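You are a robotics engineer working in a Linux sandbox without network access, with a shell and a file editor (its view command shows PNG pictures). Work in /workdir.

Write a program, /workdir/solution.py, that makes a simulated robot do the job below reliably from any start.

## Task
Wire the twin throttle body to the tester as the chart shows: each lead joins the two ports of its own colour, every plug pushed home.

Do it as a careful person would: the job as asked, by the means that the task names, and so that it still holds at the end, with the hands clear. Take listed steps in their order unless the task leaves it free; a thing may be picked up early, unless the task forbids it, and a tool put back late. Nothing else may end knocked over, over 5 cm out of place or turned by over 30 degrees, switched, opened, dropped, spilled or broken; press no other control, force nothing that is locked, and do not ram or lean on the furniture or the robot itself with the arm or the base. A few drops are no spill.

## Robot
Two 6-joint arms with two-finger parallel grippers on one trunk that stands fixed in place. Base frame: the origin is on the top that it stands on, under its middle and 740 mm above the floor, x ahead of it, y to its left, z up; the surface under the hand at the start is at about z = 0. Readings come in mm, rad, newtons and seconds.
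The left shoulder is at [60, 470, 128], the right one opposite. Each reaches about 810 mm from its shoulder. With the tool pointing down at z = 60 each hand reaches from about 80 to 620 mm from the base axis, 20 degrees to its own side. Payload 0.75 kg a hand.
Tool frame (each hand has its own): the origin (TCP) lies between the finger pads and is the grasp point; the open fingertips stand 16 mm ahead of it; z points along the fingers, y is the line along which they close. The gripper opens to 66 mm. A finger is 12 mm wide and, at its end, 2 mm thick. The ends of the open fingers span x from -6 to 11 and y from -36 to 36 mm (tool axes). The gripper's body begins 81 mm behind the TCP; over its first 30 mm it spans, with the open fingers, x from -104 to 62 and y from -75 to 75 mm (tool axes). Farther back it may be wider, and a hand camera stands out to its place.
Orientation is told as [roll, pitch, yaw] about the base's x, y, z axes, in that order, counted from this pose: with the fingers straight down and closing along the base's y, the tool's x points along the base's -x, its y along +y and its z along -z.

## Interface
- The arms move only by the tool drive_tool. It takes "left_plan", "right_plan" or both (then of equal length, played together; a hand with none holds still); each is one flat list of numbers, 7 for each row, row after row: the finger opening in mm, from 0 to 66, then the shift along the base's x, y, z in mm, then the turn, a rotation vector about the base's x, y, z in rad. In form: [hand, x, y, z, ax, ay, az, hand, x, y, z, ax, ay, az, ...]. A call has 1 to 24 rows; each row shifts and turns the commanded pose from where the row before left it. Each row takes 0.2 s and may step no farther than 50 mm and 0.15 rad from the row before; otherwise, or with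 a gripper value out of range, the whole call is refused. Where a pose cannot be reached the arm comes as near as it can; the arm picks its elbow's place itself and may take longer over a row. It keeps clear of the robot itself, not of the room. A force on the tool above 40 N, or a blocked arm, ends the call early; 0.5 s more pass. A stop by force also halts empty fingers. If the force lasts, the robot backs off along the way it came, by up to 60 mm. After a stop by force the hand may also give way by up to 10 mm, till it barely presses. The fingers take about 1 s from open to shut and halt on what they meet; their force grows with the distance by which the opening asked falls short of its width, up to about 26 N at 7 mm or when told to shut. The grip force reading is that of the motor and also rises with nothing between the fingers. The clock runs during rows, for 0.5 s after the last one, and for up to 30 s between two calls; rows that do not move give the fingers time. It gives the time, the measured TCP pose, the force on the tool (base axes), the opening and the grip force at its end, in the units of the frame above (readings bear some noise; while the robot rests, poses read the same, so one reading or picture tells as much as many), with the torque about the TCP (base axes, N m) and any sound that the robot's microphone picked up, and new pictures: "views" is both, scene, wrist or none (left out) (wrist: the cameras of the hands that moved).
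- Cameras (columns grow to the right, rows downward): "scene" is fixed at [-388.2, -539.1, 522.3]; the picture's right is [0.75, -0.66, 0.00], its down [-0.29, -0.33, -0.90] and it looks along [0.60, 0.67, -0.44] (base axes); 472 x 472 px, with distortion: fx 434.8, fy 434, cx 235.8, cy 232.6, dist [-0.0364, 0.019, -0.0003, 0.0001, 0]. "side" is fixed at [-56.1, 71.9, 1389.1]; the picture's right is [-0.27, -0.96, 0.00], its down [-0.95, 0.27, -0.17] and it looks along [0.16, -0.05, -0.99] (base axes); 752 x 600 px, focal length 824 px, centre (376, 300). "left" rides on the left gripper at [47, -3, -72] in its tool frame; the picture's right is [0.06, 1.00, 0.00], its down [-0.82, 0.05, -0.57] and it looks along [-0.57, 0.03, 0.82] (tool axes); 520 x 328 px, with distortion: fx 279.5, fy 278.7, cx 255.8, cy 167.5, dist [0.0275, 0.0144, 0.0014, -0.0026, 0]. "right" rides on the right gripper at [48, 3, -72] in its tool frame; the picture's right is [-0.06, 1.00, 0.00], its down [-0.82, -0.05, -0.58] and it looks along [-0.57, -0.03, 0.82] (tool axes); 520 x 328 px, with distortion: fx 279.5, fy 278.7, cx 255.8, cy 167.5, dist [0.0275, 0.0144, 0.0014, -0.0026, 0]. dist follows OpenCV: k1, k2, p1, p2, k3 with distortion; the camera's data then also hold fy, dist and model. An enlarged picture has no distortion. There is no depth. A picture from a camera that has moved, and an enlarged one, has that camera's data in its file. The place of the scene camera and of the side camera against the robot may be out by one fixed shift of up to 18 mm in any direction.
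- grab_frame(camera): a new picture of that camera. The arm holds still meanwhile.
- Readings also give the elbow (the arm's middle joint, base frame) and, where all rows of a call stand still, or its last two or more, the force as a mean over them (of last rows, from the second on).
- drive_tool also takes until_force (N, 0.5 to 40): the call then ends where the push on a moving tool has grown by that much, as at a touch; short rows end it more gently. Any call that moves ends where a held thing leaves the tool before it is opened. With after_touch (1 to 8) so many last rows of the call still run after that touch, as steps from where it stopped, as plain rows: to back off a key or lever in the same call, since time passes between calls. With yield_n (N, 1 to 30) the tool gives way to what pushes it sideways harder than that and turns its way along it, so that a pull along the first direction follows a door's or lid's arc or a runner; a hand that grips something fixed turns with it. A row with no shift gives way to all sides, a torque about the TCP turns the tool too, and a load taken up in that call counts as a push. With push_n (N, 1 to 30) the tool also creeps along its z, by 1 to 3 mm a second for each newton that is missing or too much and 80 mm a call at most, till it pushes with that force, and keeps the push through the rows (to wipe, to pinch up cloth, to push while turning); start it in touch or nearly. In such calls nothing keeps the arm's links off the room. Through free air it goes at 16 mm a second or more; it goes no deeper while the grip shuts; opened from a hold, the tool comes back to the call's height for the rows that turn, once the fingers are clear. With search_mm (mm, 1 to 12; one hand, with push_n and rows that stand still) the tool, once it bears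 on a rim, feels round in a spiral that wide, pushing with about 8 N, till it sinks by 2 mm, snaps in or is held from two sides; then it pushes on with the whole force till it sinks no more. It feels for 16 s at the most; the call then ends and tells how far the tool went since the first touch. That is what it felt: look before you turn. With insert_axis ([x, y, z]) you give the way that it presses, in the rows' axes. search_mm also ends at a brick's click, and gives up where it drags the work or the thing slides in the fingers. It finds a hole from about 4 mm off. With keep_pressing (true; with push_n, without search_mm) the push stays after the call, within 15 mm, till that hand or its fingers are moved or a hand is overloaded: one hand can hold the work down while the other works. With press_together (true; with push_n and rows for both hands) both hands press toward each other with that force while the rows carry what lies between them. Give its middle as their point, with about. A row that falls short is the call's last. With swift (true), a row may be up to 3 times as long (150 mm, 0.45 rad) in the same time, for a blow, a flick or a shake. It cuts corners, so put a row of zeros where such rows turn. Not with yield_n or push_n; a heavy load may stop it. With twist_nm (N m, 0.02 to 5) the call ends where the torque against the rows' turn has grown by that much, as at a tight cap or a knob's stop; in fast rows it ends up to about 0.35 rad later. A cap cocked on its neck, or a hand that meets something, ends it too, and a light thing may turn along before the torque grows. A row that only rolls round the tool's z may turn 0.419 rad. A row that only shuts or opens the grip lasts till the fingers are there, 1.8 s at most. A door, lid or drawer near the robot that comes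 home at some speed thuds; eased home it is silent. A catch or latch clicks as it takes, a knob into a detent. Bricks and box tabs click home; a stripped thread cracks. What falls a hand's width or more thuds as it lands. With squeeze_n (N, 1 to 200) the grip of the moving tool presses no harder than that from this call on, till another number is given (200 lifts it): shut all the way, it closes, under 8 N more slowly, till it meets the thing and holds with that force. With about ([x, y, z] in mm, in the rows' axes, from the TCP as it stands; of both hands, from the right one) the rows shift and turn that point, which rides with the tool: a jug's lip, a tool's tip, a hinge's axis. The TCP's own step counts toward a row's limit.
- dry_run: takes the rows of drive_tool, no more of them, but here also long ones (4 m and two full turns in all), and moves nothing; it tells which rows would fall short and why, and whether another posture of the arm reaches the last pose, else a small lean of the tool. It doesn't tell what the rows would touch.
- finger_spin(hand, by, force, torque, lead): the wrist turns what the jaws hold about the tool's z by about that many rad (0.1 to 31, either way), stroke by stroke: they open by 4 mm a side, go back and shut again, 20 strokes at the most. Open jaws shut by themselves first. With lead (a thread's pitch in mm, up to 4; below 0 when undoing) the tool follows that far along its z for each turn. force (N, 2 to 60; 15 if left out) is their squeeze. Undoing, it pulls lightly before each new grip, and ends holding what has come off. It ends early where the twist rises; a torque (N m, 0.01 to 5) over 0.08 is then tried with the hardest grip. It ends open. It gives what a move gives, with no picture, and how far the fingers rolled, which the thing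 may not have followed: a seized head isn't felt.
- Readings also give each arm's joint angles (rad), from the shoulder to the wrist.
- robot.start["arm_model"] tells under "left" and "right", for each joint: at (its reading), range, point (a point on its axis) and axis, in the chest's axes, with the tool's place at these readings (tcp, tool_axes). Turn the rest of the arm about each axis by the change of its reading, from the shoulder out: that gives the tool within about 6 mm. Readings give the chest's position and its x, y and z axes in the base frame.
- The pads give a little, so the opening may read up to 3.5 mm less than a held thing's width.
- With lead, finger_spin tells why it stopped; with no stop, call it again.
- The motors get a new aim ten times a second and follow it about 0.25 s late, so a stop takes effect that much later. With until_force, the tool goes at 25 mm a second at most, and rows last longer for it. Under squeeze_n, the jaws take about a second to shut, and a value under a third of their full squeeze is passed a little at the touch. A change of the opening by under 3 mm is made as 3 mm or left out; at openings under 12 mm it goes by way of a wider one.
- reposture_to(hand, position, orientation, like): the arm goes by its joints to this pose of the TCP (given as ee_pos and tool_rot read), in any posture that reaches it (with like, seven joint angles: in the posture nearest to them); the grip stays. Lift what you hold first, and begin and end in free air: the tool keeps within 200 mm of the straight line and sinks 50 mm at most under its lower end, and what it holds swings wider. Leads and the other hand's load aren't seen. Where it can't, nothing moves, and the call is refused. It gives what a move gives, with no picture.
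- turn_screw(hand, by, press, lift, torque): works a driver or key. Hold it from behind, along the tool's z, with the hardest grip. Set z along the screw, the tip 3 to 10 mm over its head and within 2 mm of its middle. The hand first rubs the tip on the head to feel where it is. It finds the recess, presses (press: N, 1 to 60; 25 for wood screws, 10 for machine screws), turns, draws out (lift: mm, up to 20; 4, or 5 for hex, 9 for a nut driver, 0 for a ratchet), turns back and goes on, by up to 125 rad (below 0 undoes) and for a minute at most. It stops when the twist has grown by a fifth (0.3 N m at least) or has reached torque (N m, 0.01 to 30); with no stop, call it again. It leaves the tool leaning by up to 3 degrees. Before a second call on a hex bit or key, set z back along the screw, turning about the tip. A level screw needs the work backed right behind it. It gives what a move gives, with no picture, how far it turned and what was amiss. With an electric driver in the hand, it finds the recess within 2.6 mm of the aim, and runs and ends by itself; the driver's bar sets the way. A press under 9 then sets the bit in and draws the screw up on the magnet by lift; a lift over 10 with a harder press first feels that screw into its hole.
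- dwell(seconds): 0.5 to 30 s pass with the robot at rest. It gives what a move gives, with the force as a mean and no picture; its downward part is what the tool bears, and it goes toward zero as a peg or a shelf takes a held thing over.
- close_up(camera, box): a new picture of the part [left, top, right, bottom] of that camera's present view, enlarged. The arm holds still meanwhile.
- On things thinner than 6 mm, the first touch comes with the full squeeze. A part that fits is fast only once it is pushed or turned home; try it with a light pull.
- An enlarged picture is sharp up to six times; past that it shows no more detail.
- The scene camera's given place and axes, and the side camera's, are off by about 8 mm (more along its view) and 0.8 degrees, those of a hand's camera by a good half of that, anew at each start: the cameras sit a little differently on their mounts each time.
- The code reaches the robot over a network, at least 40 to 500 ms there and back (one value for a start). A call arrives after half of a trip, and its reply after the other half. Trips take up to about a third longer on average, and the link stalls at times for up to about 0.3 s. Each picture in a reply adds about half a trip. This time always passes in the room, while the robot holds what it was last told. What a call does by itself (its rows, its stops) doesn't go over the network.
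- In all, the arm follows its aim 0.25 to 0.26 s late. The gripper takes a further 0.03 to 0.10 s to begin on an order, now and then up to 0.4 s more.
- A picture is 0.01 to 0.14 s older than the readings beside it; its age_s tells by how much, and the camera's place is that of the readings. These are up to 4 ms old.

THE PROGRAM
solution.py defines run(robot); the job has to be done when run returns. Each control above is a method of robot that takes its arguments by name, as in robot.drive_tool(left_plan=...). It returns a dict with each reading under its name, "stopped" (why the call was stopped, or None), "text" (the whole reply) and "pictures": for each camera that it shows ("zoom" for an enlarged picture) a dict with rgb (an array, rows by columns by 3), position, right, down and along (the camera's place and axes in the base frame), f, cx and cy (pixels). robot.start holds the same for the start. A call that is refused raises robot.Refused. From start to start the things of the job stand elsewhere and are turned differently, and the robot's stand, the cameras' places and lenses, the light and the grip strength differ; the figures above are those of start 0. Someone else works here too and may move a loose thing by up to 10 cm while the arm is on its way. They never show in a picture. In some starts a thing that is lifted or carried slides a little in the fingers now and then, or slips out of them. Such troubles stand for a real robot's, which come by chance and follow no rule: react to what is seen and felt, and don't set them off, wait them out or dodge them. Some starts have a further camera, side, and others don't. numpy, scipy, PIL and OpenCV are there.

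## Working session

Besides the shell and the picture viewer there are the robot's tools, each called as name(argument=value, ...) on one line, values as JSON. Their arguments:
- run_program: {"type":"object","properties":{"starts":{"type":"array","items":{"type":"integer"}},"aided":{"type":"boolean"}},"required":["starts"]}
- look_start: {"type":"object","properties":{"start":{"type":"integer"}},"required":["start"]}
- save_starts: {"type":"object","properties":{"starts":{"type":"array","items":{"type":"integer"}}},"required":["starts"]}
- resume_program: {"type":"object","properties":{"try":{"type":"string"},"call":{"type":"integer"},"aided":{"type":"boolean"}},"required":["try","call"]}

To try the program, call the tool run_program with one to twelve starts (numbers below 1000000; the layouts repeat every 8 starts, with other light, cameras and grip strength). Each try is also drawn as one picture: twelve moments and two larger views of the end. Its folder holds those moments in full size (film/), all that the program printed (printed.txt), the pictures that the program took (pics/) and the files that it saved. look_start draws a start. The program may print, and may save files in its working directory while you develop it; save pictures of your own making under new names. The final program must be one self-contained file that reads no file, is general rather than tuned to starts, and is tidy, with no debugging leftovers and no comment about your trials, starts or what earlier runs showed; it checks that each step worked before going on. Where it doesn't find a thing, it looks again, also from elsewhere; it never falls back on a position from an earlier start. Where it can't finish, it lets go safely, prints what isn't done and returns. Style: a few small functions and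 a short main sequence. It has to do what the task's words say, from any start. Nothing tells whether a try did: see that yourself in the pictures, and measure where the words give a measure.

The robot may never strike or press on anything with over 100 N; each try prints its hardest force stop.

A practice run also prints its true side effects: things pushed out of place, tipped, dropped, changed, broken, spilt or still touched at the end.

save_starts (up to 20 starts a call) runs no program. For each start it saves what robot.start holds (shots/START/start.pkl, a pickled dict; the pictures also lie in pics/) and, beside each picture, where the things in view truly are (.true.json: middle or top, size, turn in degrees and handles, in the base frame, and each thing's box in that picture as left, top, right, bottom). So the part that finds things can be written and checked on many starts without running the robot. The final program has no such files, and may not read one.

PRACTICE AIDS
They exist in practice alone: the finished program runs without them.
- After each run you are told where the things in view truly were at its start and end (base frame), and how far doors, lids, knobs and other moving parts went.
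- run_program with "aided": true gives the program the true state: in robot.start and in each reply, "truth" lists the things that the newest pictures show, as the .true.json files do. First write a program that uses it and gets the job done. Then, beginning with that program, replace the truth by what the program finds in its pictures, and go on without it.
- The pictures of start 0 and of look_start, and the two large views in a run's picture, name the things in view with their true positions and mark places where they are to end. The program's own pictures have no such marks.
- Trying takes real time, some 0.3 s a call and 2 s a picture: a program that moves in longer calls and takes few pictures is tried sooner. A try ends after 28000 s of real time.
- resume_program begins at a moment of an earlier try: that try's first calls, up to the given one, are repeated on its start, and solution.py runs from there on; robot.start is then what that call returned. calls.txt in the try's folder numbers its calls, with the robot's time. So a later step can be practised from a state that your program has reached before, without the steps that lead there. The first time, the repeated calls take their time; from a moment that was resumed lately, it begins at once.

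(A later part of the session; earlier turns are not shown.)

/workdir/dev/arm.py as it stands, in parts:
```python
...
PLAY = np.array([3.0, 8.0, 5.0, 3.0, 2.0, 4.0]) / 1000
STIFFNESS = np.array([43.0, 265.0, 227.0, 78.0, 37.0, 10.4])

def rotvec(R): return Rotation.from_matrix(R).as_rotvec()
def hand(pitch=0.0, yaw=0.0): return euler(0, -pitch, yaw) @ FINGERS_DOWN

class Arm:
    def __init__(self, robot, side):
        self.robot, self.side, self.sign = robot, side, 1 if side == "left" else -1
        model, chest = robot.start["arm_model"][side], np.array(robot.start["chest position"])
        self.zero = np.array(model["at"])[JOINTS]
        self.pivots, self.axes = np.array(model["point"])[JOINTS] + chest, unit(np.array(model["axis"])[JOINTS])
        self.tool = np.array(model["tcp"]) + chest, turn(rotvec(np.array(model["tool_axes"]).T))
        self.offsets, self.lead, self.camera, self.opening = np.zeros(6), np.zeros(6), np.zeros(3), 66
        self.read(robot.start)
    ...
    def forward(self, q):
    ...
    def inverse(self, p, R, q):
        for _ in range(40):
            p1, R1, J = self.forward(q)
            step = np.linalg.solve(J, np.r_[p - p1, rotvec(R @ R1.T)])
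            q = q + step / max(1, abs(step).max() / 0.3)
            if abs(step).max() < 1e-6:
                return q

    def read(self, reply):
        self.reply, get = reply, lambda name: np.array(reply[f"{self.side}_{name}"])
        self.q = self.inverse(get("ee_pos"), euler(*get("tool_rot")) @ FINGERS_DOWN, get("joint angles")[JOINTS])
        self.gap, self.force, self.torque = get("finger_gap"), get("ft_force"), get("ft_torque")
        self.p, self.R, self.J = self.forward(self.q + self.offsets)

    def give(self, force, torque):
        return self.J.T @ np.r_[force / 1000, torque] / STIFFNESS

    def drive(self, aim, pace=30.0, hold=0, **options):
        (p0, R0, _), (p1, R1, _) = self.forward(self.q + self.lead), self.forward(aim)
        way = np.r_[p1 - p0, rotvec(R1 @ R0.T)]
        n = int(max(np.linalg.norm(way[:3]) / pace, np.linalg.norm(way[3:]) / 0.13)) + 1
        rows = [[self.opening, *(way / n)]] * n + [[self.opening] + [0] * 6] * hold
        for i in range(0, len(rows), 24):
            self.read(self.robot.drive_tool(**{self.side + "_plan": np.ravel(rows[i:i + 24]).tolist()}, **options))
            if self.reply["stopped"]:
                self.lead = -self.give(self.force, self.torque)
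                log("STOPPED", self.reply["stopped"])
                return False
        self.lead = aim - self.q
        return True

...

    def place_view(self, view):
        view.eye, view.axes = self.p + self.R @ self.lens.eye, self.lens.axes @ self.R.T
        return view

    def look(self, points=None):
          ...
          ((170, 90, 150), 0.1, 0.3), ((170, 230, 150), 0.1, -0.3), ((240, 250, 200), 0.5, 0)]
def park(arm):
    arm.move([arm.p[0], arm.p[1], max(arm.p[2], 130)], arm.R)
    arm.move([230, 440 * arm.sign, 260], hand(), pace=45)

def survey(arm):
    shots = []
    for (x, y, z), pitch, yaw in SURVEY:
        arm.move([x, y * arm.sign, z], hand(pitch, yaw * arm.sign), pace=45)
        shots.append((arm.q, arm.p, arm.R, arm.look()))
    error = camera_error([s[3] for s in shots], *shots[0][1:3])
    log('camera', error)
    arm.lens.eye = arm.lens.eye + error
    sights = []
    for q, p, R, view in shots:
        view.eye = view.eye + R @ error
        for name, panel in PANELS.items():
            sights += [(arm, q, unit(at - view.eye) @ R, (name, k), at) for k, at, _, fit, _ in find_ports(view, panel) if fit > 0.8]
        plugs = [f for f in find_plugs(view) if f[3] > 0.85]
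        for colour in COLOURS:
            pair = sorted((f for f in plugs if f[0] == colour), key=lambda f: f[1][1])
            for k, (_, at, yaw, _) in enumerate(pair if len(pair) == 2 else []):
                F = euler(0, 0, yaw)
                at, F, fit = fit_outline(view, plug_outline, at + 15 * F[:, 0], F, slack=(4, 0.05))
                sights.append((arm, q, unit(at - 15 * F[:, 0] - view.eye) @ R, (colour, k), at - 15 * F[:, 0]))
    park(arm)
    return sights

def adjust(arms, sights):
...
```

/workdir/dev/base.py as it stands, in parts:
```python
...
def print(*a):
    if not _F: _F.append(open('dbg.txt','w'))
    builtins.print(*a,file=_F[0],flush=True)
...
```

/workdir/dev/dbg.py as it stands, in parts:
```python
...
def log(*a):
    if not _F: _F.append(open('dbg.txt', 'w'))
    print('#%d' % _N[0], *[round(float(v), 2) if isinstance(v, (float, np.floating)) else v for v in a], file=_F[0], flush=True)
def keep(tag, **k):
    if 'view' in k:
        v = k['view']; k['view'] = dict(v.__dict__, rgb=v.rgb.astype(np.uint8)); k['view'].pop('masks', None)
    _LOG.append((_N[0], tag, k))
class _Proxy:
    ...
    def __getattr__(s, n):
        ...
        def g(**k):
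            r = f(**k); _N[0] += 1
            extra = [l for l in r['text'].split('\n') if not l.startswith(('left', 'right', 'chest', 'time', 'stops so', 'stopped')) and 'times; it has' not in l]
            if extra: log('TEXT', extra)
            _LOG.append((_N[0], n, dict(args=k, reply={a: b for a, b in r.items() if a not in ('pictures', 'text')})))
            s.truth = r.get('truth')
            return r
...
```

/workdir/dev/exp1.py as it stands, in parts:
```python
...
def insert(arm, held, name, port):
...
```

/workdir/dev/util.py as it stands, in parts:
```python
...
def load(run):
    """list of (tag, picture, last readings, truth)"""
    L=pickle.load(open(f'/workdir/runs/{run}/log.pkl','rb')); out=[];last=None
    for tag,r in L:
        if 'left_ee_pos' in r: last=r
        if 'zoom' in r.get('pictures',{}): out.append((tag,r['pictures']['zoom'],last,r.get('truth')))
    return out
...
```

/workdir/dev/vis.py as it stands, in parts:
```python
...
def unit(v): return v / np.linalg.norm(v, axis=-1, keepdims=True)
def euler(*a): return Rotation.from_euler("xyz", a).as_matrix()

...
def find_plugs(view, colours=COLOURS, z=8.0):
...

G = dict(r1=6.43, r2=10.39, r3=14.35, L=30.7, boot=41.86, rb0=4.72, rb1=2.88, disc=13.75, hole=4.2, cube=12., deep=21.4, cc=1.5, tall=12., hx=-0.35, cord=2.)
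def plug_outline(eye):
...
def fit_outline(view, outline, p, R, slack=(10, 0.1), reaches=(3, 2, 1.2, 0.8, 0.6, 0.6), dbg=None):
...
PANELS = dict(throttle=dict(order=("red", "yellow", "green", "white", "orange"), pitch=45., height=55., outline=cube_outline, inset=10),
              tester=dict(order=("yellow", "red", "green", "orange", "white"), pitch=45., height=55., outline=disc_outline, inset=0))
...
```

```bash
cd /workdir/runs; grep -E "push|TEXT|STOP" 007_start4/dbg.txt | cut -c1-330 | head -40
```

```text
#70 push 3 [-8.69 -0.08  0.03] [ 0.43 -0.08] F [-7.5  2.6 -2.7] [-0.04  0.02  0.01] lead [ -4.39  -0.22  -3.27 -11.9   -5.48   2.51] tau [-0.68 -1.09 -3.32 -0.74 -1.34 -0.02]
#71 push 6 [-6.18  0.28 -0.13] [0.56 0.14] F [-11.    3.6  -0.8] [0.06 0.14 0.09] lead [ -9.29  -1.98  -7.3  -15.15  -8.45   4.18] tau [-0.94 -0.99 -4.13 -1.06 -2.04 -0.08]
#72 push 9 [-4.39  0.14 -0.3 ] [0.79 0.2 ] F [-18.3   6.2   2.9] [0.04 0.02 0.13] lead [-24.67  -1.93 -12.38 -16.96 -18.51  -6.27] tau [-1.54 -0.43 -5.59 -1.53 -3.14 -0.12]
#74 TEXT ['heard: snap']
#74 push 12 [-0.24  0.15 -0.53] [0.9  0.53] F [-19.5   4.2   0.9] [-0.04 -0.02  0.01] lead [-27.44  -3.05 -17.82 -22.6  -15.86  -1.07] tau [-2.21 -0.81 -5.93 -1.77 -2.99 -0.02]
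#75 push 15 [ 0.85  0.49 -1.47] [ 0.99 -0.  ] F [-29.6   8.2   6.2] [0.06 0.1  0.03] lead [-39.43  -0.28 -26.38 -38.38 -31.28   3.59] tau [-2.97 -0.31 -8.41 -2.37 -4.94 -0.02]
#76 push 18 [ 2.32  0.64 -2.06] [ 1.31 -0.  ] F [-32.1   7.6   6.5] [0.29 0.56 0.13] lead [-48.41  -2.88 -31.02 -43.09 -39.98  -0.62] tau [-3.36 -0.84 -9.39 -2.84 -5.66 -0.09]
#78 push 21 [ 6.45  0.61 -1.77] [1.41 1.4 ] F [-32.6   6.4   1.7] [ 0.11  0.09 -0.05] lead [-55.33  -3.16 -38.9  -29.51 -25.86 -10.18] tau [ -3.81  -1.61 -10.34  -2.65  -5.43   0.06]
#79 TEXT ['stops so far: 1, the hardest at 46 N', 'stopped in row 4 (left hand): the force on the tool passed its limit at 46 N (the readings are from after the stop); the commanded pose is now the measured one']
#79 STOPPED stopped in row 4 (left hand): the force on the tool passed its limit at 46 N (the readings are from after the stop); the commanded pose is now the measured one
#79 push 24 [ 8.17 -0.43 -1.78] [0.98 0.86] F [ 0.8 -1.9  3.5] [ 0.05  0.13 -0.02] lead [-6.7   3.39  6.64 -1.17  9.41  2.37] tau [-0.29  0.9   1.51 -0.09  0.35  0.02]
#80 TEXT ['stops so far: 2, the hardest at 48 N', 'stopped in row 9 (left hand): the force on the tool passed its limit at 48 N (the readings are from after the stop); the commanded pose is now the measured one']
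#80 STOPPED stopped in row 9 (left hand): the force on the tool passed its limit at 48 N (the readings are from after the stop); the commanded pose is now the measured one
#80 push 27 [ 8.12 -0.41 -1.81] [0.95 0.73] F [-3.   0.2  3.9] [-0.06 -0.29 -0.08] lead [-11.82   4.19   1.87  -0.86  -2.33   7.49] tau [-0.51  1.11  0.43 -0.07 -0.09  0.08]
#82 TEXT ['stops so far: 2, the hardest at 48 N']
#82 push 0 [ 3.99 -0.24  0.34] [-0.28  0.41] F [  4.   -0.5 -11.8] [-0.24 -0.06  0.05] lead [-0.29  6.97 -6.64  0.36  9.81  3.35] tau [ 0.57 -2.63 -1.76  0.03  0.54 -0.09]
#84 TEXT ['stops so far: 2, the hardest at 48 N']
#85 TEXT ['stops so far: 2, the hardest at 48 N']
#87 TEXT ['stops so far: 2, the hardest at 48 N']
#88 TEXT ['stops so far: 2, the hardest at 48 N']
#89 TEXT ['stops so far: 2, the hardest at 48 N']
#91 TEXT ['stops so far: 2, the hardest at 48 N']
#93 TEXT ['stops so far: 2, the hardest at 48 N']
#95 TEXT ['stops so far: 2, the hardest at 48 N']
#96 TEXT ['stops so far: 2, the hardest at 48 N']
#97 TEXT ['stops so far: 2, the hardest at 48 N']
#98 TEXT ['stops so far: 2, the hardest at 48 N']
#99 TEXT ['stops so far: 2, the hardest at 48 N']
#100 TEXT ['stops so far: 2, the hardest at 48 N']
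#102 TEXT ['stops so far: 2, the hardest at 48 N']
#103 TEXT ['stops so far: 2, the hardest at 48 N']
#104 TEXT ['stops so far: 2, the hardest at 48 N']
#106 TEXT ['stops so far: 2, the hardest at 48 N']
#107 TEXT ['stops so far: 2, the hardest at 48 N']
#109 TEXT ['stops so far: 2, the hardest at 48 N']
#111 TEXT ['stops so far: 2, the hardest at 48 N']
#113 TEXT ['stops so far: 2, the hardest at 48 N']
#115 TEXT ['stops so far: 2, the hardest at 48 N']
#117 TEXT ['stops so far: 2, the hardest at 48 N']
#119 TEXT ['stops so far: 2, the hardest at 48 N']
```

```bash
cd /workdir/runs; (grep -E "push|snap|STOP" 007_start4/dbg.txt | tail -n +15; grep -E "push|snap|STOP" 007_start3/dbg.txt) | cut -c1-260 | head -40; cd ../dev; python3 - <<'E'
import pickle
s=pickle.load(open('../shots/0/start.pkl','rb'))
print(s['arm_model']['left'])
E
```

```text
#124 push 6 [-4.8   0.07  0.67] [-0.74 -0.16] F [-10.   -3.2  -2.7] [0.04 0.08 0.03] lead [-34.68   1.04  -2.04 -17.71   0.81  -3.89] tau [-2.49 -1.34 -3.1  -1.57 -0.88  0.01]
#125 push 9 [-3.41 -0.34  0.61] [-0.85 -0.29] F [-15.9  -5.5   0.7] [-0.04  0.23 -0.01] lead [-55.57   1.76  -4.71 -26.55  -2.79  -3.76] tau [-3.82 -0.53 -3.85 -2.31 -1.59  0.  ]
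#127 push 12 [-0.41 -0.58  0.25] [-2.15 -0.93] F [-17.6   0.5   2.1] [-0.28  0.42 -0.18] lead [-63.6   -2.54   1.36 -48.4   -5.3   -5.2 ] tau [-5.29 -0.03 -1.99 -2.74 -0.63 -0.08]
#128 TEXT ['heard: snap', 'stops so far: 2, the hardest at 48 N']
#128 push 15 [ 0.75 -1.13  0.61] [-1.65 -0.72] F [-23.2  -2.2   1.1] [-0.22  0.29 -0.19] lead [-93.61   3.06  -8.   -48.41  -5.96  -8.72] tau [-6.46 -0.56 -3.81 -3.45 -1.22 -0.1 ]
#129 push 18 [ 1.08 -1.4   0.35] [-1.38 -0.86] F [-30.7  -2.6   1.7] [-0.29  0.2  -0.01] lead [-114.82    4.62  -12.47  -57.29   -6.45   -2.52] tau [-8.84 -0.57 -4.83 -4.28 -1.47  0.09]
#131 STOPPED stopped in row 5 (right hand): the arm was blocked; the commanded pose is now the measured one
#131 push 21 [ 1.06  0.3  -0.83] [-2.03 -1.55] F [ 1.9  3.2 -2.2] [0.02 0.15 0.05] lead [-2.   -2.26  2.92  0.02 18.07  3.61] tau [-0.09 -0.6   0.66  0.    0.67  0.04]
#132 STOPPED stopped in row 13 (right hand): the arm was blocked; the commanded pose is now the measured one
#132 push 24 [ 1.42  0.43 -1.32] [-1.05 -1.49] F [ 1.9  3.8 -1.3] [-0.07  0.19  0.1 ] lead [-5.89 -1.29  4.47  0.82 19.61 11.07] tau [-0.25 -0.34  1.01  0.06  0.73  0.12]
#133 STOPPED stopped in row 13 (right hand): the arm was blocked; the commanded pose is now the measured one
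#133 push 27 [ 1.26  0.16 -1.34] [-1.08 -1.47] F [ 2.5  3.3 -1.5] [-0.01  0.16  0.03] lead [ 2.25 -1.35  4.14  1.42 18.11  2.73] tau [ 0.1  -0.36  0.94  0.11  0.67  0.03]
#135 push 0 [ 2.37 -0.02 -1.38] [0.2  0.08] F [-2.8 -6.1 -2.4] [ 0.09 -0.08 -0.02] lead [  3.26   4.91 -12.58   1.25  21.63  -1.05] tau [ 0.35 -1.15 -2.94 -0.36 -1.22 -0.05]
#67 push 3 [-7.88 -0.46 -0.03] [ 0.24 -0.11] F [-4.5 -1.8  1.1] [0.17 0.07 0.06] lead [-12.86  -5.11   3.39  -8.46  -8.38   2.65] tau [-1.45  0.12 -0.19 -0.71 -0.21 -0.03]
#68 push 6 [-5.76 -0.43  0.01] [ 0.54 -0.1 ] F [-11.4   1.1   1.2] [0.24 0.1  0.17] lead [-26.7   -1.78  -3.82 -18.61  -6.04   2.48] tau [-2.53 -0.32 -2.5  -1.5  -1.4  -0.12]
#69 push 9 [-4.66 -0.55 -0.12] [ 0.51 -0.2 ] F [-15.8   1.3   2.9] [0.25 0.17 0.05] lead [-45.42  -0.05  -9.35 -27.58 -11.19   3.71] tau [-3.73  0.02 -3.03 -2.   -1.8  -0.  ]
#71 push 12 [-4.11 -0.54 -0.43] [ 1.14 -0.23] F [-22.1   4.1   1.8] [0.11 0.07 0.08] lead [-63.14   1.54 -15.92 -35.68 -12.96  -6.95] tau [-4.75 -0.55 -5.31 -2.67 -2.74 -0.06]
#72 TEXT ['heard: snap']
#72 push 15 [ 0.54 -0.35 -0.13] [ 1.68 -0.1 ] F [-23.1   2.7   0.3] [-0.17  0.06 -0.07] lead [-66.86   1.42 -18.93 -46.61  -7.72  -1.24] tau [-5.43 -0.77 -5.35 -2.9  -2.4   0.04]
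#73 push 18 [ 6.49 -0.07 -0.09] [ 1.61 -0.02] F [-26.6   5.4   0.1] [ 0.03  0.27 -0.08] lead [-80.61   0.49 -21.77 -52.13 -13.82   3.79] tau [-5.74 -1.41 -7.33 -3.17 -3.54  0.08]
#75 push 21 [11.13 -0.01 -0.48] [ 1.49 -0.14] F [-33.8   4.7   1.8] [-0.24  0.09 -0.41] lead [-94.57   0.7  -27.26 -63.22 -18.39  12.06] tau [-8.03 -0.76 -7.94 -3.86 -3.73  0.35]
#76 STOPPED stopped in row 3 (left hand): the force on the tool passed its limit at 40 N (the readings are from after the stop); the commanded pose is now the measured one
#76 push 24 [11.13  0.36 -0.32] [ 1.33 -0.25] F [-0.4  1.   1.2] [ 0.11 -0.04  0.01] lead [ 2.94  1.02 -0.5   1.59 -6.96  1.27] tau [ 0.13  0.27 -0.11  0.12 -0.26  0.01]
#77 STOPPED stopped in row 12 (left hand): the force on the tool passed its limit at 40 N (the readings are from after the stop); the commanded pose is now the measured one
#77 push 27 [11.22  0.25 -0.36] [ 0.99 -0.35] F [-0.5  1.4  2.4] [ 0.01 -0.03 -0.05] lead [ 2.99  2.73  0.68  1.87 -5.81  4.99] tau [ 0.13  0.72  0.15  0.15 -0.22  0.05]
#79 push 0 [ 4.66  0.   -0.15] [-0.38  0.32] F [ 0.1  0.4 -7.4] [-0.24 -0.03 -0.16] lead [-1.52  3.34 -5.97  4.69  8.37  1.12] tau [-0.05 -2.28 -1.9  -0.16  0.04  0.11]
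{'at': [0.91822, 0.38048, 0.0, 0.97442, 0.00035, 1.8106, 0.91333], 'range': [[-3.05433, 3.05433], [-1.81514, 1.22173], [0.0, 0.0], [0.03491, 3.10669], [-3.05433, 3.05433], [-1.8326, 2.19911], [-3.05433, 3.05433]], 'point': [[60.0, 470.0, -48.0], [60.0, 470.0, 0.0], [60.0, 470.0, 0.0], [161.2, 337.6, 256.5], [279.9, 182.4, 299.3], [339.2, 104.8, 320.7], [337.6, 106.7, 216.0]], 'axis': [[0.0, 0.0, -1.0], [0.7945, 0.6073, 0.0], [0.0, 0.0, 0.0], [0.7945, 0.6073, 0.0], [-0.5932, 0.776, -0.2142], [0.7945, 0.6072, -0.0004], [0.0149, -0.0188, 0.9997]], 'slides': [False, False, False, False, False, False, False], 'tcp': [336.3, 108.5, 121.1], 'tool_axes': [[-0.9999, 0.004, 0.0142], [0.0043, 0.9998, 0.0187], [-0.0141, 0.0188, -0.9997]]}
```

```bash
cd /workdir/dev; mkdir -p old; cp vis.py arm.py exp1.py old/; python3 - <<'E'
import re
s=open('vis.py').read()
s=s.replace("G = dict(r1=6.43, r2=10.39, r3=14.35, L=30.7, boot=41.86, rb0=4.72, rb1=2.88,","G = dict(r1=6.44, r2=10.4, r3=14.36, L=30.8, boot=41.6, rb0=4.8, rb1=3.0,")
open('vis.py','w').write(s)
s=open('arm.py').read()
s=s.replace("[43.0, 265.0, 227.0, 78.0, 37.0, 10.4]","[75.0, 300.0, 290.0, 66.0, 150.0, 20.0]")
a=s.index("    def drive("); b=s.index("    def place_view")
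s=s[:a]+'''    def drive(self, *aims, pace=30.0, **options):
        rows, last = [], self.q + self.lead
        for aim in aims:
            for stop in ((last + aim) / 2, aim) if abs(aim - last)[5] > 2.5 else (aim,):
                (p0, R0, _), (p1, R1, _) = self.forward(last), self.forward(stop)
                way, last = np.r_[p1 - p0, rotvec(R1 @ R0.T)], stop
                n = int(max(np.linalg.norm(way[:3]) / pace, np.linalg.norm(way[3:]) / 0.14)) + 1
                rows += [[self.opening, *(way / n)]] * n
        for i in range(0, len(rows), 24):
            self.read(self.robot.drive_tool(**{self.side + "_plan": np.ravel(rows[i:i + 24]).tolist()}, **options))
            if self.reply["stopped"]:
                self.lead = np.zeros(6)
                raise Setback(self.reply["stopped"])
        self.lead = last - self.q

    def joints_for(self, p, R):
        q = self.inverse(np.array(p, float), R, self.zero)
        if q is None or q[2] - self.offsets[2] < 0.1:
            raise Setback(f"the {self.side} arm doesn't reach {np.round(p)}")
        q[5] = np.clip((q[5] - self.offsets[5] + np.pi) % (2 * np.pi) - np.pi, -3, 3) + self.offsets[5]
        return q - self.offsets

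    def move(self, p, R, within=None, pace=30.0):
        goal = self.joints_for(p, R)
        for _ in range(4 if within else 1):
            self.drive(goal + PLAY * np.sign(goal - self.q) * (abs(goal - self.q) > 0.001), pace=pace)
            self.lead = np.clip(self.lead, -PLAY, PLAY)
            if within and np.linalg.norm(self.p - p) < within:
                break

    def grip(self, opening):
        self.opening = opening
        self.drive(*[self.q + self.lead] * 3)

'''+s[b:]
s=s.replace("class Arm:","class Setback(Exception):\n    pass\n\nclass Arm:")
a=s.index("def park("); b=s.index("def survey")
s=s[:a]+'''def park(arm):
    if arm.p[2] < 120:
        arm.move([arm.p[0], arm.p[1] + 10 * arm.sign, 135], arm.R)
    arm.opening = 66
    arm.move([200, 340 * arm.sign, 300], hand(-0.3, -np.pi / 2 * arm.sign), pace=45)

'''+s[b:]
open('arm.py','w').write(s)
E
cat > job.py <<'E'

def around(p, R, xs, r):
    return [p + R @ [x, y, 0] for x in xs for y in (-r, r)]

def heading(R): return np.arctan2(R[1, 0], R[0, 0])

def fit_plug(view, p, R, slack=(6, 0.08), shifts=(0, -3, 3)):
    return max((fit_outline(view, plug_outline, p + s * R[:, 0], R, slack) for s in shifts), key=lambda f: f[2])

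def grasp_pose(p, F, back=0.0):
    yaw = heading(F)
    R = hand(np.interp(p[0], [140, 230], [0, 0.35]) * np.cos(yaw), yaw)
    return p - 20 * F[:, 0] - (10 + back) * R[:, 2], R

def pick(arm, colour, at, yaw):
    F = euler(0, 0, yaw)
    arm.move(*grasp_pose(at + 15 * F[:, 0], F, 100), pace=45)
    view = arm.look(around(at, F, (-70, 70), 60)); keep('gaze', view=view)
    near = [f for f in find_plugs(view, [colour]) if np.linalg.norm(f[1] - at) < 25]
    log('gaze', at, near)
    if not near:
        raise Setback(f"the {colour} plug is gone")
    _, at, yaw, _ = max(near, key=lambda f: f[3])
    F = euler(0, 0, yaw); p = at + 15 * F[:, 0]
    arm.opening = 28
    for back, within in ((35, 4), (14, 1.5), (0, 1.2)):
        arm.move(*grasp_pose(p, F, back), within, pace=20)
        view = arm.look(around(p, F, (-55, 20), 22))
        p, F, fit = fit_plug(view, p, F)
        log('pick', back, p, np.degrees([heading(F), F[2, 0]]), fit, arm.force); keep('pick', view=view, p=p, F=F)
    arm.grip(0); log('gap', arm.gap)
    if not 12 < arm.gap < 17:
        raise Setback("bad grip")
    held = (p - arm.p) @ arm.R * [1, 0, 1], arm.R.T @ F
    arm.move(arm.p - 85 * arm.R[:, 2], arm.R, pace=20)
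    return held

def held_pose(arm, held):
    return arm.p + arm.R @ held[0], arm.R @ held[1]

def see_held(arm, held, view=None):
    if arm.gap < 12:
        raise Setback("the plug slipped out")
    p, F = held_pose(arm, held)
    view = view or arm.look(around(p, F, (-50, 20), 14))
    p, F, fit = fit_plug(view, p, F, (4, .15)); keep('held', view=view, p=p, F=F)
    held = (p - arm.p) @ arm.R, arm.R.T @ F
    log('held', held[0], held[1][:, 0] * 57.3, fit)
    return held

def carry_pose(held, p, F):
    axis = held[1][:, 0]
    side = unit(np.array([0, 1, 0]) - axis[1] * axis)
    R = F @ np.array([axis, side, np.cross(axis, side)])
    return p - R @ held[0], R

def line_up(arm, held, name, port):
    p, F = port
    arm.move(*carry_pose(held, p + F @ [-45, 0, 40], F))
    held = see_held(arm, held)
    for k, off in enumerate(([-32, 0, -2], [-22, 0, 0], [-16, 0, 0], [-13, 0, 0], [-9, 0, 0])):
        arm.move(*carry_pose(held, p + F @ off, F), within=2 if k == 0 else None, pace=15)
        view = arm.look(around(*held_pose(arm, held), (-48,), 14) + [p + F @ [15, y, 18] for y in (-20, 20)])
        held = see_held(arm, held, view)
        p1, F1, fit = fit_outline(view, PANELS[name]["outline"], p, F, (3 if k < 2 else 1, 0.02), (3, 2, 1.2, .8, .6) if k == 0 else (1.5, 1, .6, .6)); keep('port', view=view, p=p1, F=F1, name=name)
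        log('port', p1 - port[0], np.degrees(rotvec(F1 @ F.T)), fit, 'plug at', (held_pose(arm, held)[0] - p1) @ F, 'F', arm.force)
        p = p1
    return held, (p, F)

def pressing(arm, held, port, force):
    p, F = port
    tip = arm.R @ held[0]
    goal = arm.joints_for(*carry_pose(held, p + F[:, 0] * ((arm.p + tip - p) @ F[:, 0]), F))
    return goal + arm.give(force * F[:, 0], np.cross(tip / 1000, force * F[:, 0]))

def scan(arms):
    views = [arm.look() for arm in arms]
    for v in views: keep('scan', view=v)
    found = sorted((f for v in views for f in find_plugs(v)), key=lambda f: -f[3])
    plugs = []
    for f in found:
        if all(np.linalg.norm(f[1] - g[1]) > 16 for g in plugs):
            plugs.append(f)
    log('scan', [(c, *a[:2].astype(int).tolist(), int(np.degrees(y)), round(float(s), 2)) for c, a, y, s in plugs])
    return plugs

def set_down(arm, held, at, yaw=0.0):
    F = euler(0, 0, yaw)
    p = np.array(at) + 15 * F[:, 0]
    arm.move(*carry_pose(held, p + [0, 0, 80], F))
    arm.move(*carry_pose(held, p + [0, 0, 4], F), pace=20)
    arm.grip(30)
    arm.move(arm.p - 60 * arm.R[:, 2], arm.R)
E
cat > exp2.py <<'E'

def state(tag, arm, held, port):
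    p, F = port
    log(tag, (held_pose(arm, held)[0] - p) @ F, np.degrees(F.T @ arm.R @ held[1][:, 0])[1:], 'F', arm.force, 'lead', arm.lead * 1000, 'mm', np.linalg.norm(arm.forward(arm.q + arm.lead)[0] - arm.forward(arm.q)[0]), 'gap', arm.gap)

def tell(arm, port, tag):
    view = arm.look(around(*port, (-60, 30), 22)); keep(tag, view=view, p=port[0], F=port[1])
    p, F, fit = fit_plug(view, *port, shifts=(0, -3, -6, -9))
    log(tag, (p - port[0]) @ port[1], F[:, 0] * 57.3, fit, [(t['centre'], t['yaw'], t.get('tilt')) for t in arm.robot.truth or [] if t['name'] == 'test plug' and t['centre'][2] > 20])

def run(robot):
    arms = [Arm(robot, "left"), Arm(robot, "right")]
    for arm in arms: park(arm)
    ports, _ = adjust(arms, survey(arms[0]) + survey(arms[1]))
    for arm, colour, name in ((arms[0], "green", "throttle"), (arms[1], "white", "throttle")):
        _, at, yaw, _ = max((f for f in scan(arms) if f[0] == colour and f[3] > .75), key=lambda f: f[1][1])
        held = pick(arm, colour, at, yaw)
        held, port = line_up(arm, held, name, ports[name, colour])
        for f in (5, 10, 0):
            arm.drive(*[pressing(arm, held, port, f)] * 3, pace=15); state('push %d' % f, arm, held, port)
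        arm.grip(26); tell(arm, port, 'open')
        p = held_pose(arm, held)[0]
        held = held[0] + 19 * held[1][:, 0], held[1]
        arm.move(*carry_pose(held, p, port[1]), 1.5, pace=10); tell(arm, port, 'back')
        arm.grip(0); tell(arm, port, 'boot'); state('boot', arm, held, port)
        for f in (12, 16, 20, 24, 28, 32, 36):
            try:
                arm.drive(*[pressing(arm, held, port, f)] * 3, pressing(arm, held, port, 5), pace=25)
            except Setback as e: log(e)
            state('pulse %d' % f, arm, held, port)
        tell(arm, port, 'pulsed')
        for f in (12, 14, 16, 18, 20, 22, 24, 26):
            try:
                arm.drive(*[pressing(arm, held, port, f)] * 8, pace=25)
            except Setback as e: log(e); break
            state('slow %d' % f, arm, held, port)
        arm.drive(pressing(arm, held, port, 0))
        arm.grip(26); tell(arm, port, 'done')
        arm.move(arm.p - 60 * arm.R[:, 2], arm.R)
        park(arm)
    _, at, yaw, _ = min((f for f in scan(arms) if f[0] == 'red' and f[3] > .75), key=lambda f: f[1][1])
    set_down(arms[0], see_held(arms[0], pick(arms[0], 'red', at, yaw)), [150, -20, 8]); park(arms[0])
    scan(arms)
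E
sed -i "s/'stops so', 'stopped'))/'stops so'))/" dbg.py
cat vis.py arm.py job.py exp2.py dbg.py > ../solution.py; python3 - <<'E'
import sys,pickle; sys.path.insert(0,'/workdir')
from solution import *
class R: start=pickle.load(open('/workdir/shots/0/start.pkl','rb'))
for side in ('left','right'):
    a=Arm(R,side)
    print(a.joints_for([200,340*a.sign,300],hand(-.3,-np.pi/2*a.sign)))
a=Arm(R,'left')
for z in (18,65,118):
  for x,p in ((130,0),(180,.17),(230,.35),(266,.35),(266,0)):
    for y in range(0,-200,-5):
        try: q=a.joints_for([x,y,z],hand(p))
        except Setback: break
    print(z,x,p,y+5,q)
E
```

```text
[ 0.93 -0.39  1.75 -0.2   2.02 -0.7 ]
[ 0.93 -0.39  1.75 -0.2   2.02 -0.7 ]
18 130 0 -120 [1.45 1.1  0.45 0.   1.59 1.45]
18 180 0.17 -120 [ 1.43  1.13  0.4  -0.17  1.59  1.42]
18 230 0.35 -120 [ 1.4   1.16  0.36 -0.34  1.56  1.39]
18 266 0.35 -110 [ 1.34  1.12  0.44 -0.34  1.5   1.35]
18 266 0 -90 [1.22 1.14 0.37 0.   1.63 1.22]
65 130 0 -115 [1.45 1.09 0.31 0.   1.74 1.45]
65 180 0.17 -110 [ 1.42  1.03  0.43 -0.17  1.65  1.41]
65 230 0.35 -110 [ 1.4   1.05  0.42 -0.34  1.6   1.38]
65 266 0.35 -105 [ 1.34  1.1   0.34 -0.34  1.62  1.3 ]
65 266 0 -80 [1.21 1.05 0.39 0.   1.7  1.21]
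118 130 0 -100 [1.45 1.   0.31 0.   1.83 1.45]
118 180 0.17 -95 [ 1.42  0.94  0.44 -0.17  1.74  1.39]
118 230 0.35 -100 [ 1.39  1.05  0.24 -0.35  1.77  1.31]
118 266 0.35 -90 [ 1.33  0.99  0.37 -0.34  1.69  1.27]
118 266 0 -65 [1.2  0.98 0.36 0.   1.81 1.2 ]
```

run_program(starts=[1,6], aided=true)

```text
start 1: the program ran to its end; ended at 132 s after 96 calls; force stops 1, the hardest at 53 N; side effects: twin green is still touched; picture: runs/008_start1/film.png
truly, at the start (base frame, mm): test lead middle [123.0, 184.0, 3.0]; test plug middle [258.0, 161.0, 8.0], turned -109.0 degrees; test plug middle [244.0, 120.0, 8.0], turned -109.0 degrees; test lead middle [23.0, -236.0, 4.0]; test plug middle [161.0, -203.0, 8.0], turned -82.0 degrees; test plug middle [153.0, -232.0, 8.0], turned -84.0 degrees; test lead middle [89.0, -108.0, 4.0]; test plug middle [193.0, -18.0, 8.0], turned -59.0 degrees; test plug middle [217.0, -58.0, 8.0], turned -55.0 degrees; test lead middle [133.0, -240.0, 11.0]; test plug middle [258.0, -266.0, 8.0], turned 83.0 degrees; test plug middle [256.0, -306.0, 8.0], turned 61.0 degrees; test lead middle [55.0, -144.0, 3.0]; test plug middle [192.0, -113.0, 8.0], turned -85.0 degrees; test plug middle [189.0, -167.0, 8.0], turned -93.0 degrees; wiring chart middle [556.0, -96.0, 133.0], turned -85.0 degrees
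truly, at the end (base frame, mm): test lead middle [123.0, 184.0, 3.0]; test plug middle [258.0, 161.0, 8.0], turned -109.0 degrees; test plug middle [244.0, 120.0, 8.0], turned -109.0 degrees; test lead middle [23.0, -236.0, 4.0]; test plug middle [161.0, -203.0, 8.0], turned -82.0 degrees; test plug middle [153.0, -232.0, 8.0], turned -84.0 degrees; test lead middle [122.0, -43.0, 17.0]; test plug middle [269.0, 26.0, 55.0], turned -91.0 degrees; test plug middle [218.0, -58.0, 8.0], turned -51.0 degrees; test lead middle [133.0, -240.0, 11.0]; test plug middle [258.0, -266.0, 8.0], turned 83.0 degrees; test plug middle [256.0, -306.0, 8.0], turned 61.0 degrees; test lead middle [54.0, -138.0, 3.0]; test plug middle [190.0, -113.0, 8.0], turned -92.0 degrees; test plug middle [189.0, -167.0, 8.0], turned -93.0 degrees; wiring chart middle [556.0, -96.0, 133.0], turned -85.0 degrees
CRASH ^^^^^^^^^^^^^^^^^^^^^^^^^^^^^^^^^^^^
  File "solution.py", line 256, in drive
    raise Setback(self.reply["stopped"])
<run_path>.Setback: stopped in row 7 (right hand): the force on the tool passed its limit at 53 N (the readings are from after the stop); the commanded pose is now the measured one

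start 6: the program ran to its end; ended at 233 s after 183 calls; force stops 0; side effects: twin green is still touched; picture: runs/008_start6/film.png
truly, at the start (base frame, mm): test lead middle [113.0, 132.0, 3.0]; test plug middle [248.0, 108.0, 8.0], turned -109.0 degrees; test plug middle [234.0, 67.0, 8.0], turned -109.0 degrees; test lead middle [43.0, -242.0, 3.0]; test plug middle [164.0, -210.0, 8.0], turned -66.0 degrees; test plug middle [182.0, -250.0, 8.0], turned -66.0 degrees; test lead middle [91.0, -103.0, 4.0]; test plug middle [196.0, -19.0, 8.0], turned -61.0 degrees; test plug middle [219.0, -49.0, 8.0], turned -65.0 degrees; test lead middle [-33.0, -284.0, 1.0]; test plug middle [104.0, -276.0, 8.0], turned -96.0 degrees; test plug middle [99.0, -320.0, 8.0], turned -96.0 degrees; test lead middle [119.0, -152.0, 3.0]; test plug middle [253.0, -139.0, 8.0], turned -93.0 degrees; test plug middle [255.0, -183.0, 8.0], turned -95.0 degrees
truly, at the end (base frame, mm): test lead middle [79.0, 80.0, 4.0]; test plug middle [247.0, 108.0, 8.0], turned -91.0 degrees; test plug middle [149.0, -39.0, 9.0], turned -111.0 degrees; test lead middle [171.0, -35.0, 15.0]; test plug middle [211.0, -185.0, 9.0], turned 12.0 degrees; test plug middle [278.0, -70.0, 9.0], turned -3.0 degrees; test lead middle [137.0, -26.0, 12.0]; test plug middle [269.0, 25.0, 55.0], turned -90.0 degrees; test plug middle [262.0, -30.0, 8.0], turned -64.0 degrees; test lead middle [95.0, -112.0, 16.0]; test plug middle [269.0, -21.0, 55.0], turned -88.0 degrees; test plug middle [97.0, -306.0, 8.0], turned -160.0 degrees; test lead middle [129.0, -119.0, 3.0]; test plug middle [267.0, -104.0, 8.0], turned -95.0 degrees; test plug middle [258.0, -171.0, 8.0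], turned -99.0 degrees
```

```bash
cd /workdir/runs; grep -v "^#[0-9]* held" 008_start6/dbg.txt | cut -c1-250; echo; tail -22 008_start1/dbg.txt | cut -c1-250 | head -8
```

```text
#16 camera [ 1.54  3.46 -3.25]
#31 camera [-0.18 -0.86 -5.17]
#32 adjust 47 [0.86 1.47 2.13] [ 0.18 -0.11  1.03 -0.99  0.99 -3.25 -0.15  0.96 -0.26 -2.53  1.3  -3.15] [ 282.64   27.47   -0.6   282.58 -271.2    -0.3 ]
#32 {('green', 0): [219.0, -45.0], ('green', 1): [196.0, -15.0], ('orange', 0): [254.0, -178.0], ('orange', 1): [253.0, -135.0], ('red', 0): [234.0, 69.0], ('red', 1): [249.0, 110.0], ('yellow', 0): [183.0, -245.0], ('yellow', 1): [165.0, -205.0]}
#34 scan [('yellow', 180, -248, 22, 0.99), ('red', 246, 116, 337, 0.99), ('red', 232, 76, 337, 0.98), ('orange', 252, -182, 0, 0.97), ('yellow', 162, -210, 22, 0.96), ('green', 196, -16, 29, 0.95), ('orange', 252, -138, 0, 0.93), ('white', 100, -274,
#36 gaze [196. -16.   8.] [('green', array([194., -16.,   8.]), np.float64(0.5235987755982988), np.float32(1.0))]
#38 pick 35 [207.44  -7.83   9.23] [28.32  0.71] 0.91 [ 0.5 -5.8  0.3]
#43 pick 14 [207.43  -7.7    8.06] [28.36  0.77] 0.91 [ 0.9  0.3 -2.9]
#47 pick 0 [206.84  -7.71   8.07] [28.3  0.7] 0.93 [-2.3  9.4 -0.5]
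#48 gap 14.4
#56 port [-0.44  0.36 -0.4 ] [ 0.04 -0.84 -0.18] 0.96 plug at [-31.23   0.65  -2.36] F [-1.2  3.3 -2.9]
#58 port [-0.51  0.55 -0.4 ] [ 0.02 -0.79 -0.2 ] 0.89 plug at [-22.86  -0.04   0.67] F [-2.9  7.2  0.1]
#60 port [-0.6   0.67 -0.45] [ 0.1  -0.68 -0.17] 0.77 plug at [-16.09  -1.23   0.09] F [-2.7  7.6  0.1]
#62 port [-0.48  0.63 -0.76] [ 0.   -0.24 -0.22] 0.68 plug at [-13.97  -1.08   0.66] F [-1.8  2.9 -0.9]
#64 port [-0.4   0.79 -0.76] [-0.03 -0.44 -0.2 ] 0.78 plug at [-10.47  -0.07   0.19] F [-3.8  8.5  0. ]
#65 push 5 [-9.43  0.2   0.64] [-0.09  0.08] F [-7.9  6.3 -3.5] lead [-27.75  -0.25  -0.03 -11.99  -3.51   2.8 ] mm 15.63 gap 14.4
#66 push 10 [-7.09  0.57  0.6 ] [-0.13  0.08] F [-11.    4.5  -2.8] lead [-53.49   1.47  -5.66 -26.9    0.5    6.53] mm 30.99 gap 14.4
#67 push 0 [-6.98  0.24  0.72] [0.01 0.08] F [-2.1  1.5 -0.3] lead [-0.07  2.22 -1.45  1.23  0.46 -0.74] mm 0.74 gap 14.4
#69 open [-6.9   0.17  0.46] [57.3  -0.72 -0.07] 0.97 [([263.0, 25.0, 55.0], -90.0, 89)]
#72 back [-6.66 -0.42  1.11] [57.29 -0.75  0.15] 0.95 [([263.0, 25.0, 55.0], -90.0, 89)]
#74 boot [-7.13  0.11  0.78] [57.24 -2.6   0.23] 0.62 [([263.0, 26.0, 55.0], -92.0, 90)]
#74 boot [-8.45  1.56  1.17] [0.31 0.  ] F [ 1.2 -2.1 -0.6] lead [ 0.14 -3.33 -1.48  2.35  0.01 -4.62] mm 2.12 gap 5.9
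#75 pulse 12 [-7.96  1.82  1.46] [ 0.09 -0.01] F [-4.2  0.5  0.1] lead [-27.18   5.07  -5.36 -13.73  -4.79   0.93] mm 15.5 gap 5.9
#76 pulse 16 [-7.08  2.26  1.37] [ 0.27 -0.01] F [-4.1 -0.3 -0.5] lead [-26.33   4.55  -4.84 -13.38  -6.18  -1.32] mm 15.03 gap 5.9
#77 pulse 20 [-6.69  2.5   1.47] [ 0.33 -0.01] F [-3.9 -0.5  0.5] lead [-27.21   5.63  -6.29 -13.26  -6.18  -3.34] mm 15.47 gap 5.9
#78 TEXT ['stopped in row 6 (left hand): the arm was blocked; the commanded pose is now the measured one']
#78 stopped in row 6 (left hand): the arm was blocked; the commanded pose is now the measured one
#78 pulse 24 [-6.11  2.38  1.44] [ 0.02 -0.02] F [ 0.5 -4.5  1.2] lead [0. 0. 0. 0. 0. 0.] mm 0.0 gap 5.9
#79 TEXT ['stopped in row 6 (left hand): the arm was blocked; the commanded pose is now the measured one']
#79 stopped in row 6 (left hand): the arm was blocked; the commanded pose is now the measured one
#79 pulse 28 [-4.78  2.46  1.32] [0.13 0.21] F [ 2.5 -2.7 -0.4] lead [0. 0. 0. 0. 0. 0.] mm 0.0 gap 5.9
#80 TEXT ['heard: snap', 'stopped in row 7 (left hand): the arm was blocked; the commanded pose is now the measured one']
#80 stopped in row 7 (left hand): the arm was blocked; the commanded pose is now the measured one
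#80 pulse 32 [-3.37  2.39  0.84] [0.01 0.38] F [ 1.9 -6.4  2.1] lead [0. 0. 0. 0. 0. 0.] mm 0.0 gap 5.9
#81 TEXT ['stopped in row 6 (left hand): the arm was blocked; the commanded pose is now the measured one']
#81 stopped in row 6 (left hand): the arm was blocked; the commanded pose is now the measured one
#81 pulse 36 [-2.86  2.33  0.91] [-0.22  0.48] F [ 1.  -2.4  0.4] lead [0. 0. 0. 0. 0. 0.] mm 0.0 gap 5.9
#82 pulsed [-1.98  0.17  0.79] [57.14 -4.27  0.76] 0.65 [([269.0, 26.0, 55.0], -94.0, 90)]
#83 slow 12 [-2.64  2.98  0.88] [0.07 0.12] F [-14.3   6.7  -0.6] lead [-69.21   5.24 -11.8  -28.61  -7.4   -1.49] mm 38.49 gap 5.9
#84 slow 14 [-2.61  2.97  0.56] [ 0.07 -0.17] F [-15.3   2.8   1.5] lead [-78.84   5.1  -12.31 -40.13  -8.06   2.62] mm 45.2 gap 5.9
#85 slow 16 [-2.51  2.97  0.46] [ 0.07 -0.17] F [-17.    1.8   1.4] lead [-90.32   4.74 -13.08 -45.62  -8.57   2.7 ] mm 51.73 gap 5.9
#86 slow 18 [-2.32  3.01  0.45] [-0.03 -0.17] F [-19.4   3.7   1.1] lead [-101.72    4.38  -13.43  -51.07  -10.01    4.9 ] mm 58.2 gap 5.9
#87 slow 20 [-2.21  2.66  0.35] [ 0.06 -0.16] F [-19.3  -1.7   1.3] lead [-113.66    3.99  -14.16  -56.77   -8.86    2.73] mm 65.03 gap 5.9
#88 slow 22 [-2.12  2.64  0.24] [ 0.05 -0.16] F [-23.5   3.6  -0.5] lead [-125.28    4.31  -16.05  -62.37   -7.84    2.71] mm 71.68 gap 5.9
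#89 TEXT ['stopped in row 3 (left hand): the arm was blocked; the commanded pose is now the measured one']
#89 stopped in row 3 (left hand): the arm was blocked; the commanded pose is now the measured one
#92 done [-1.34  0.14  0.82] [57.21 -2.98  1.16] 0.97 [([269.0, 26.0, 55.0], -92.0, 91)]
#97 scan [('yellow', 180, -250, 22, 0.99), ('yellow', 162, -210, 22, 0.98), ('red', 246, 114, 337, 0.98), ('orange', 250, -142, 0, 0.96), ('red', 232, 74, 337, 0.95), ('orange', 252, -184, 352, 0.94), ('green', 260, -48, 14, 0.94), ('white', 100, -27
#99 gaze [ 100. -276.    8.] [('white', array([ 102., -274.,    8.]), np.float64(6.152285613280012), np.float32(1.0))]
#101 pick 35 [ 116.6  -275.43    8.65] [-5.79 -0.26] 0.99 [-0.1  1.3  3. ]
#105 pick 14 [ 117.05 -275.74    7.9 ] [-5.73 -0.21] 0.96 [-1.4 -0.1 -4.5]
#108 pick 0 [ 116.76 -275.63    7.84] [-5.72 -0.18] 0.95 [0.1 1.2 3.1]
#109 gap 14.8
#117 port [ 5.31 -3.06 -4.12] [ 0.29 -0.43  0.23] 0.9 plug at [-39.83  -0.75  -3.43] F [ 0.2  0.1 -4. ]
#119 port [ 6.01 -3.65 -3.8 ] [ 0.53 -0.28  0.4 ] 0.83 plug at [-21.66   0.34   4.11] F [-3.4 -8.5 -1.8]
#121 port [ 5.87 -3.67 -3.86] [ 0.46 -0.23  0.43] 0.8 plug at [-15.96  -0.3    1.25] F [-3.4 -9.3 -1.1]
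#123 port [ 6.23 -3.58 -3.87] [0.46 0.04 0.4 ] 0.69 plug at [-13.11   0.93   0.74] F [-3.8 -6.9 -0.5]
#125 port [ 6.44 -3.76 -3.73] [0.37 0.34 0.4 ] 0.69 plug at [-10.55   0.09   0.23] F [-6.3 -9.7 -0.2]
#126 push 5 [-8.69 -0.34  0.3 ] [ 0.23 -0.01] F [-6.3 -1.4 -1.1] lead [-26.32  -1.7    1.09 -13.72  -5.18   7.61] mm 15.69 gap 14.4
#127 push 10 [-6.24 -0.92  0.27] [ 0.05 -0.07] F [-10.5  -1.1  -3. ] lead [-54.4   -1.79  -1.8  -28.55  -8.1    6.82] mm 32.56 gap 14.4
#128 push 0 [-6.24 -0.45  0.34] [ 0.33 -0.14] F [-4.9 -8.4 -2.1] lead [ 0.96 -0.23  1.75 -1.23 -4.93  7.08] mm 0.65 gap 14.4
#130 open [-6.66 -0.25  0.57] [57.26  0.58 -1.93] 0.96 [([269.0, 25.0, 55.0], -91.0, 91), ([264.0, -20.0, 56.0], -89.0, 88)]
#133 back [-6.88  0.29  0.8 ] [57.26  0.64 -1.97] 0.96 [([269.0, 25.0, 55.0], -91.0, 91), ([264.0, -20.0, 56.0], -89.0, 88)]
#135 boot [-6.54  0.76  0.52] [57.29 -1.29 -0.14] 0.66 [([269.0, 25.0, 55.0], -91.0, 91), ([264.0, -19.0, 55.0], -91.0, 90)]
#135 boot [-6.1   1.16  1.54] [0.26 0.31] F [ 4.5  9.7 -0.4] lead [-2.05 -5.23  3.22  3.33 -2.44 -0.55] mm 1.72 gap 6.7
#136 pulse 12 [-6.45  0.3   0.85] [0.15 0.2 ] F [-2.3  7.2 -0.4] lead [-32.28   1.32  -2.45 -10.76  -2.15  -0.52] mm 17.89 gap 6.7
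#137 pulse 16 [-5.66  0.16  0.94] [0.09 0.2 ] F [-2.2  3.3  0.4] lead [-29.96   0.33  -0.43 -10.73  -3.24   0.7 ] mm 16.73 gap 6.7
#138 pulse 20 [-4.78 -1.38  0.99] [-0.03  0.07] F [-2.6  4.2 -1. ] lead [-28.42   1.74  -2.41 -11.32  -7.17   0.32] mm 16.22 gap 6.7
#139 TEXT ['heard: snap']
#139 pulse 24 [-1.27 -2.58  1.76] [-0.2   0.29] F [-3.2  0.6  0.4] lead [-23.9    4.02  -4.17  -7.78  -5.55   0.63] mm 13.4 gap 6.7
#140 TEXT ['stopped in row 6 (right hand): the arm was blocked; the commanded pose is now the measured one']
#140 stopped in row 6 (right hand): the arm was blocked; the commanded pose is now the measured one
#140 pulse 28 [-1.2  -2.23  1.59] [-0.14  0.24] F [2.8 7.  1. ] lead [0. 0. 0. 0. 0. 0.] mm 0.0 gap 6.7
#141 TEXT ['stopped in row 6 (right hand): the arm was blocked; the commanded pose is now the measured one']
#141 stopped in row 6 (right hand): the arm was blocked; the commanded pose is now the measured one
#141 pulse 32 [-0.98 -1.95  1.27] [0.1  0.34] F [2.2 6.8 1.9] lead [0. 0. 0. 0. 0. 0.] mm 0.0 gap 6.7
#142 TEXT ['stopped in row 6 (right hand): the arm was blocked; the commanded pose is now the measured one']
#142 stopped in row 6 (right hand): the arm was blocked; the commanded pose is now the measured one
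#142 pulse 36 [-1.   -1.22  0.32] [0.23 0.46] F [3.1 7.5 3.9] lead [0. 0. 0. 0. 0. 0.] mm 0.0 gap 6.7
#143 pulsed [-1.74  0.23  0.3 ] [57.25  1.87  1.37] 0.63 [([269.0, 25.0, 55.0], -91.0, 91), ([269.0, -21.0, 54.0], -88.0, 92)]
#144 slow 12 [-0.81 -2.67  1.38] [0.1  0.22] F [-15.3  -5.4   0.6] lead [-71.04   9.55 -18.78 -29.4   -1.46   1.38] mm 40.82 gap 6.7
#145 slow 14 [-0.75 -2.78  1.44] [0.09 0.05] F [-16.1  -6.    0.1] lead [-81.68   9.31 -18.86 -38.08  -4.35   3.27] mm 47.72 gap 6.7
#146 slow 16 [-0.64 -2.81  1.45] [0.09 0.04] F [-18.3  -3.5  -0.3] lead [-93.82   7.83 -17.43 -42.87  -8.28   2.74] mm 54.62 gap 6.7
#147 slow 18 [-0.67 -2.99  1.47] [-0.03 -0.07] F [-21.   -3.9   0.2] lead [-105.15    7.79  -18.17  -50.41  -10.18    1.91] mm 61.65 gap 6.7
#148 slow 20 [-0.56 -3.    1.47] [-0.03 -0.07] F [-21.8  -3.7   0. ] lead [-116.95    6.81  -17.63  -55.6   -12.8     1.76] mm 68.46 gap 6.7
#149 slow 22 [-0.57 -3.12  1.43] [-0.04 -0.13] F [-25.3  -5.9  -0.3] lead [-128.77    6.21  -17.73  -61.81  -15.45    2.02] mm 75.49 gap 6.7
#150 TEXT ['stopped in row 3 (right hand): the arm was blocked; the commanded pose is now the measured one']
#150 stopped in row 3 (right hand): the arm was blocked; the commanded pose is now the measured one
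#153 done [-1.08 -0.03  0.39] [57.25  2.25 -0.27] 0.93 [([269.0, 25.0, 55.0], -91.0, 91), ([269.0, -21.0, 55.0], -88.0, 90)]
#158 scan [('white', 94, -302, 292, 1.0), ('red', 246, 112, 337, 0.97), ('red', 232, 70, 337, 0.97), ('green', 258, -26, 29, 0.95), ('orange', 256, -168, 352, 0.93), ('orange', 262, -104, 352, 0.82), ('white', 272, 34, 14, 0.81), ('green', 272, -10, 
#160 gaze [232.  70.   8.] [('red', array([232.,  68.,   8.]), np.float64(5.8904862254808625), np.float32(1.0))]
#162 pick 35 [243.84  64.72   8.33] [-20.14   0.71] 0.96 [ 0.3 -0.9  3.6]
#167 pick 14 [243.59  64.88   7.87] [-20.21   0.67] 0.97 [ 0.2 -0.8 -4.6]
#172 pick 0 [243.44  64.82   8.14] [-20.22   0.64] 0.94 [ 0.3 -1.6  0.4]
#173 gap 14.4
#183 scan [('white', 96, -300, 292, 0.99), ('red', 244, 114, 0, 0.98), ('green', 258, -22, 29, 0.94), ('orange', 256, -164, 352, 0.93), ('orange', 264, -98, 352, 0.86), ('red', 146, -32, 337, 0.82), ('white', 272, 40, 14, 0.8), ('green', 270, -6, 7, 
#183 real time 487.57

#88 TEXT ['stopped in row 3 (left hand): the arm was blocked; the commanded pose is now the measured one']
#88 stopped in row 3 (left hand): the arm was blocked; the commanded pose is now the measured one
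#91 done [-1.53 -0.04  0.9 ] [57.27 -1.7   0.9 ] 0.97 [([269.0, 26.0, 55.0], -92.0, 90)]
#95 scan [('white', 266, -272, 352, 1.0), ('white', 262, -310, 330, 1.0), ('green', 226, -66, 37, 0.99), ('yellow', 170, -210, 7, 0.99), ('red', 248, 110, 337, 0.98), ('orange', 196, -174, 0, 0.97), ('red', 264, 152, 337, 0.96), ('orange', 198, -120,
#96 TEXT ['stopped in row 7 (right hand): the force on the tool passed its limit at 53 N (the readings are from after the stop); the commanded pose is now the measured one']
#96 Traceback (most recent call last):
  File "solution.py", line 513, in run
    try: _run(_Proxy(robot))
```

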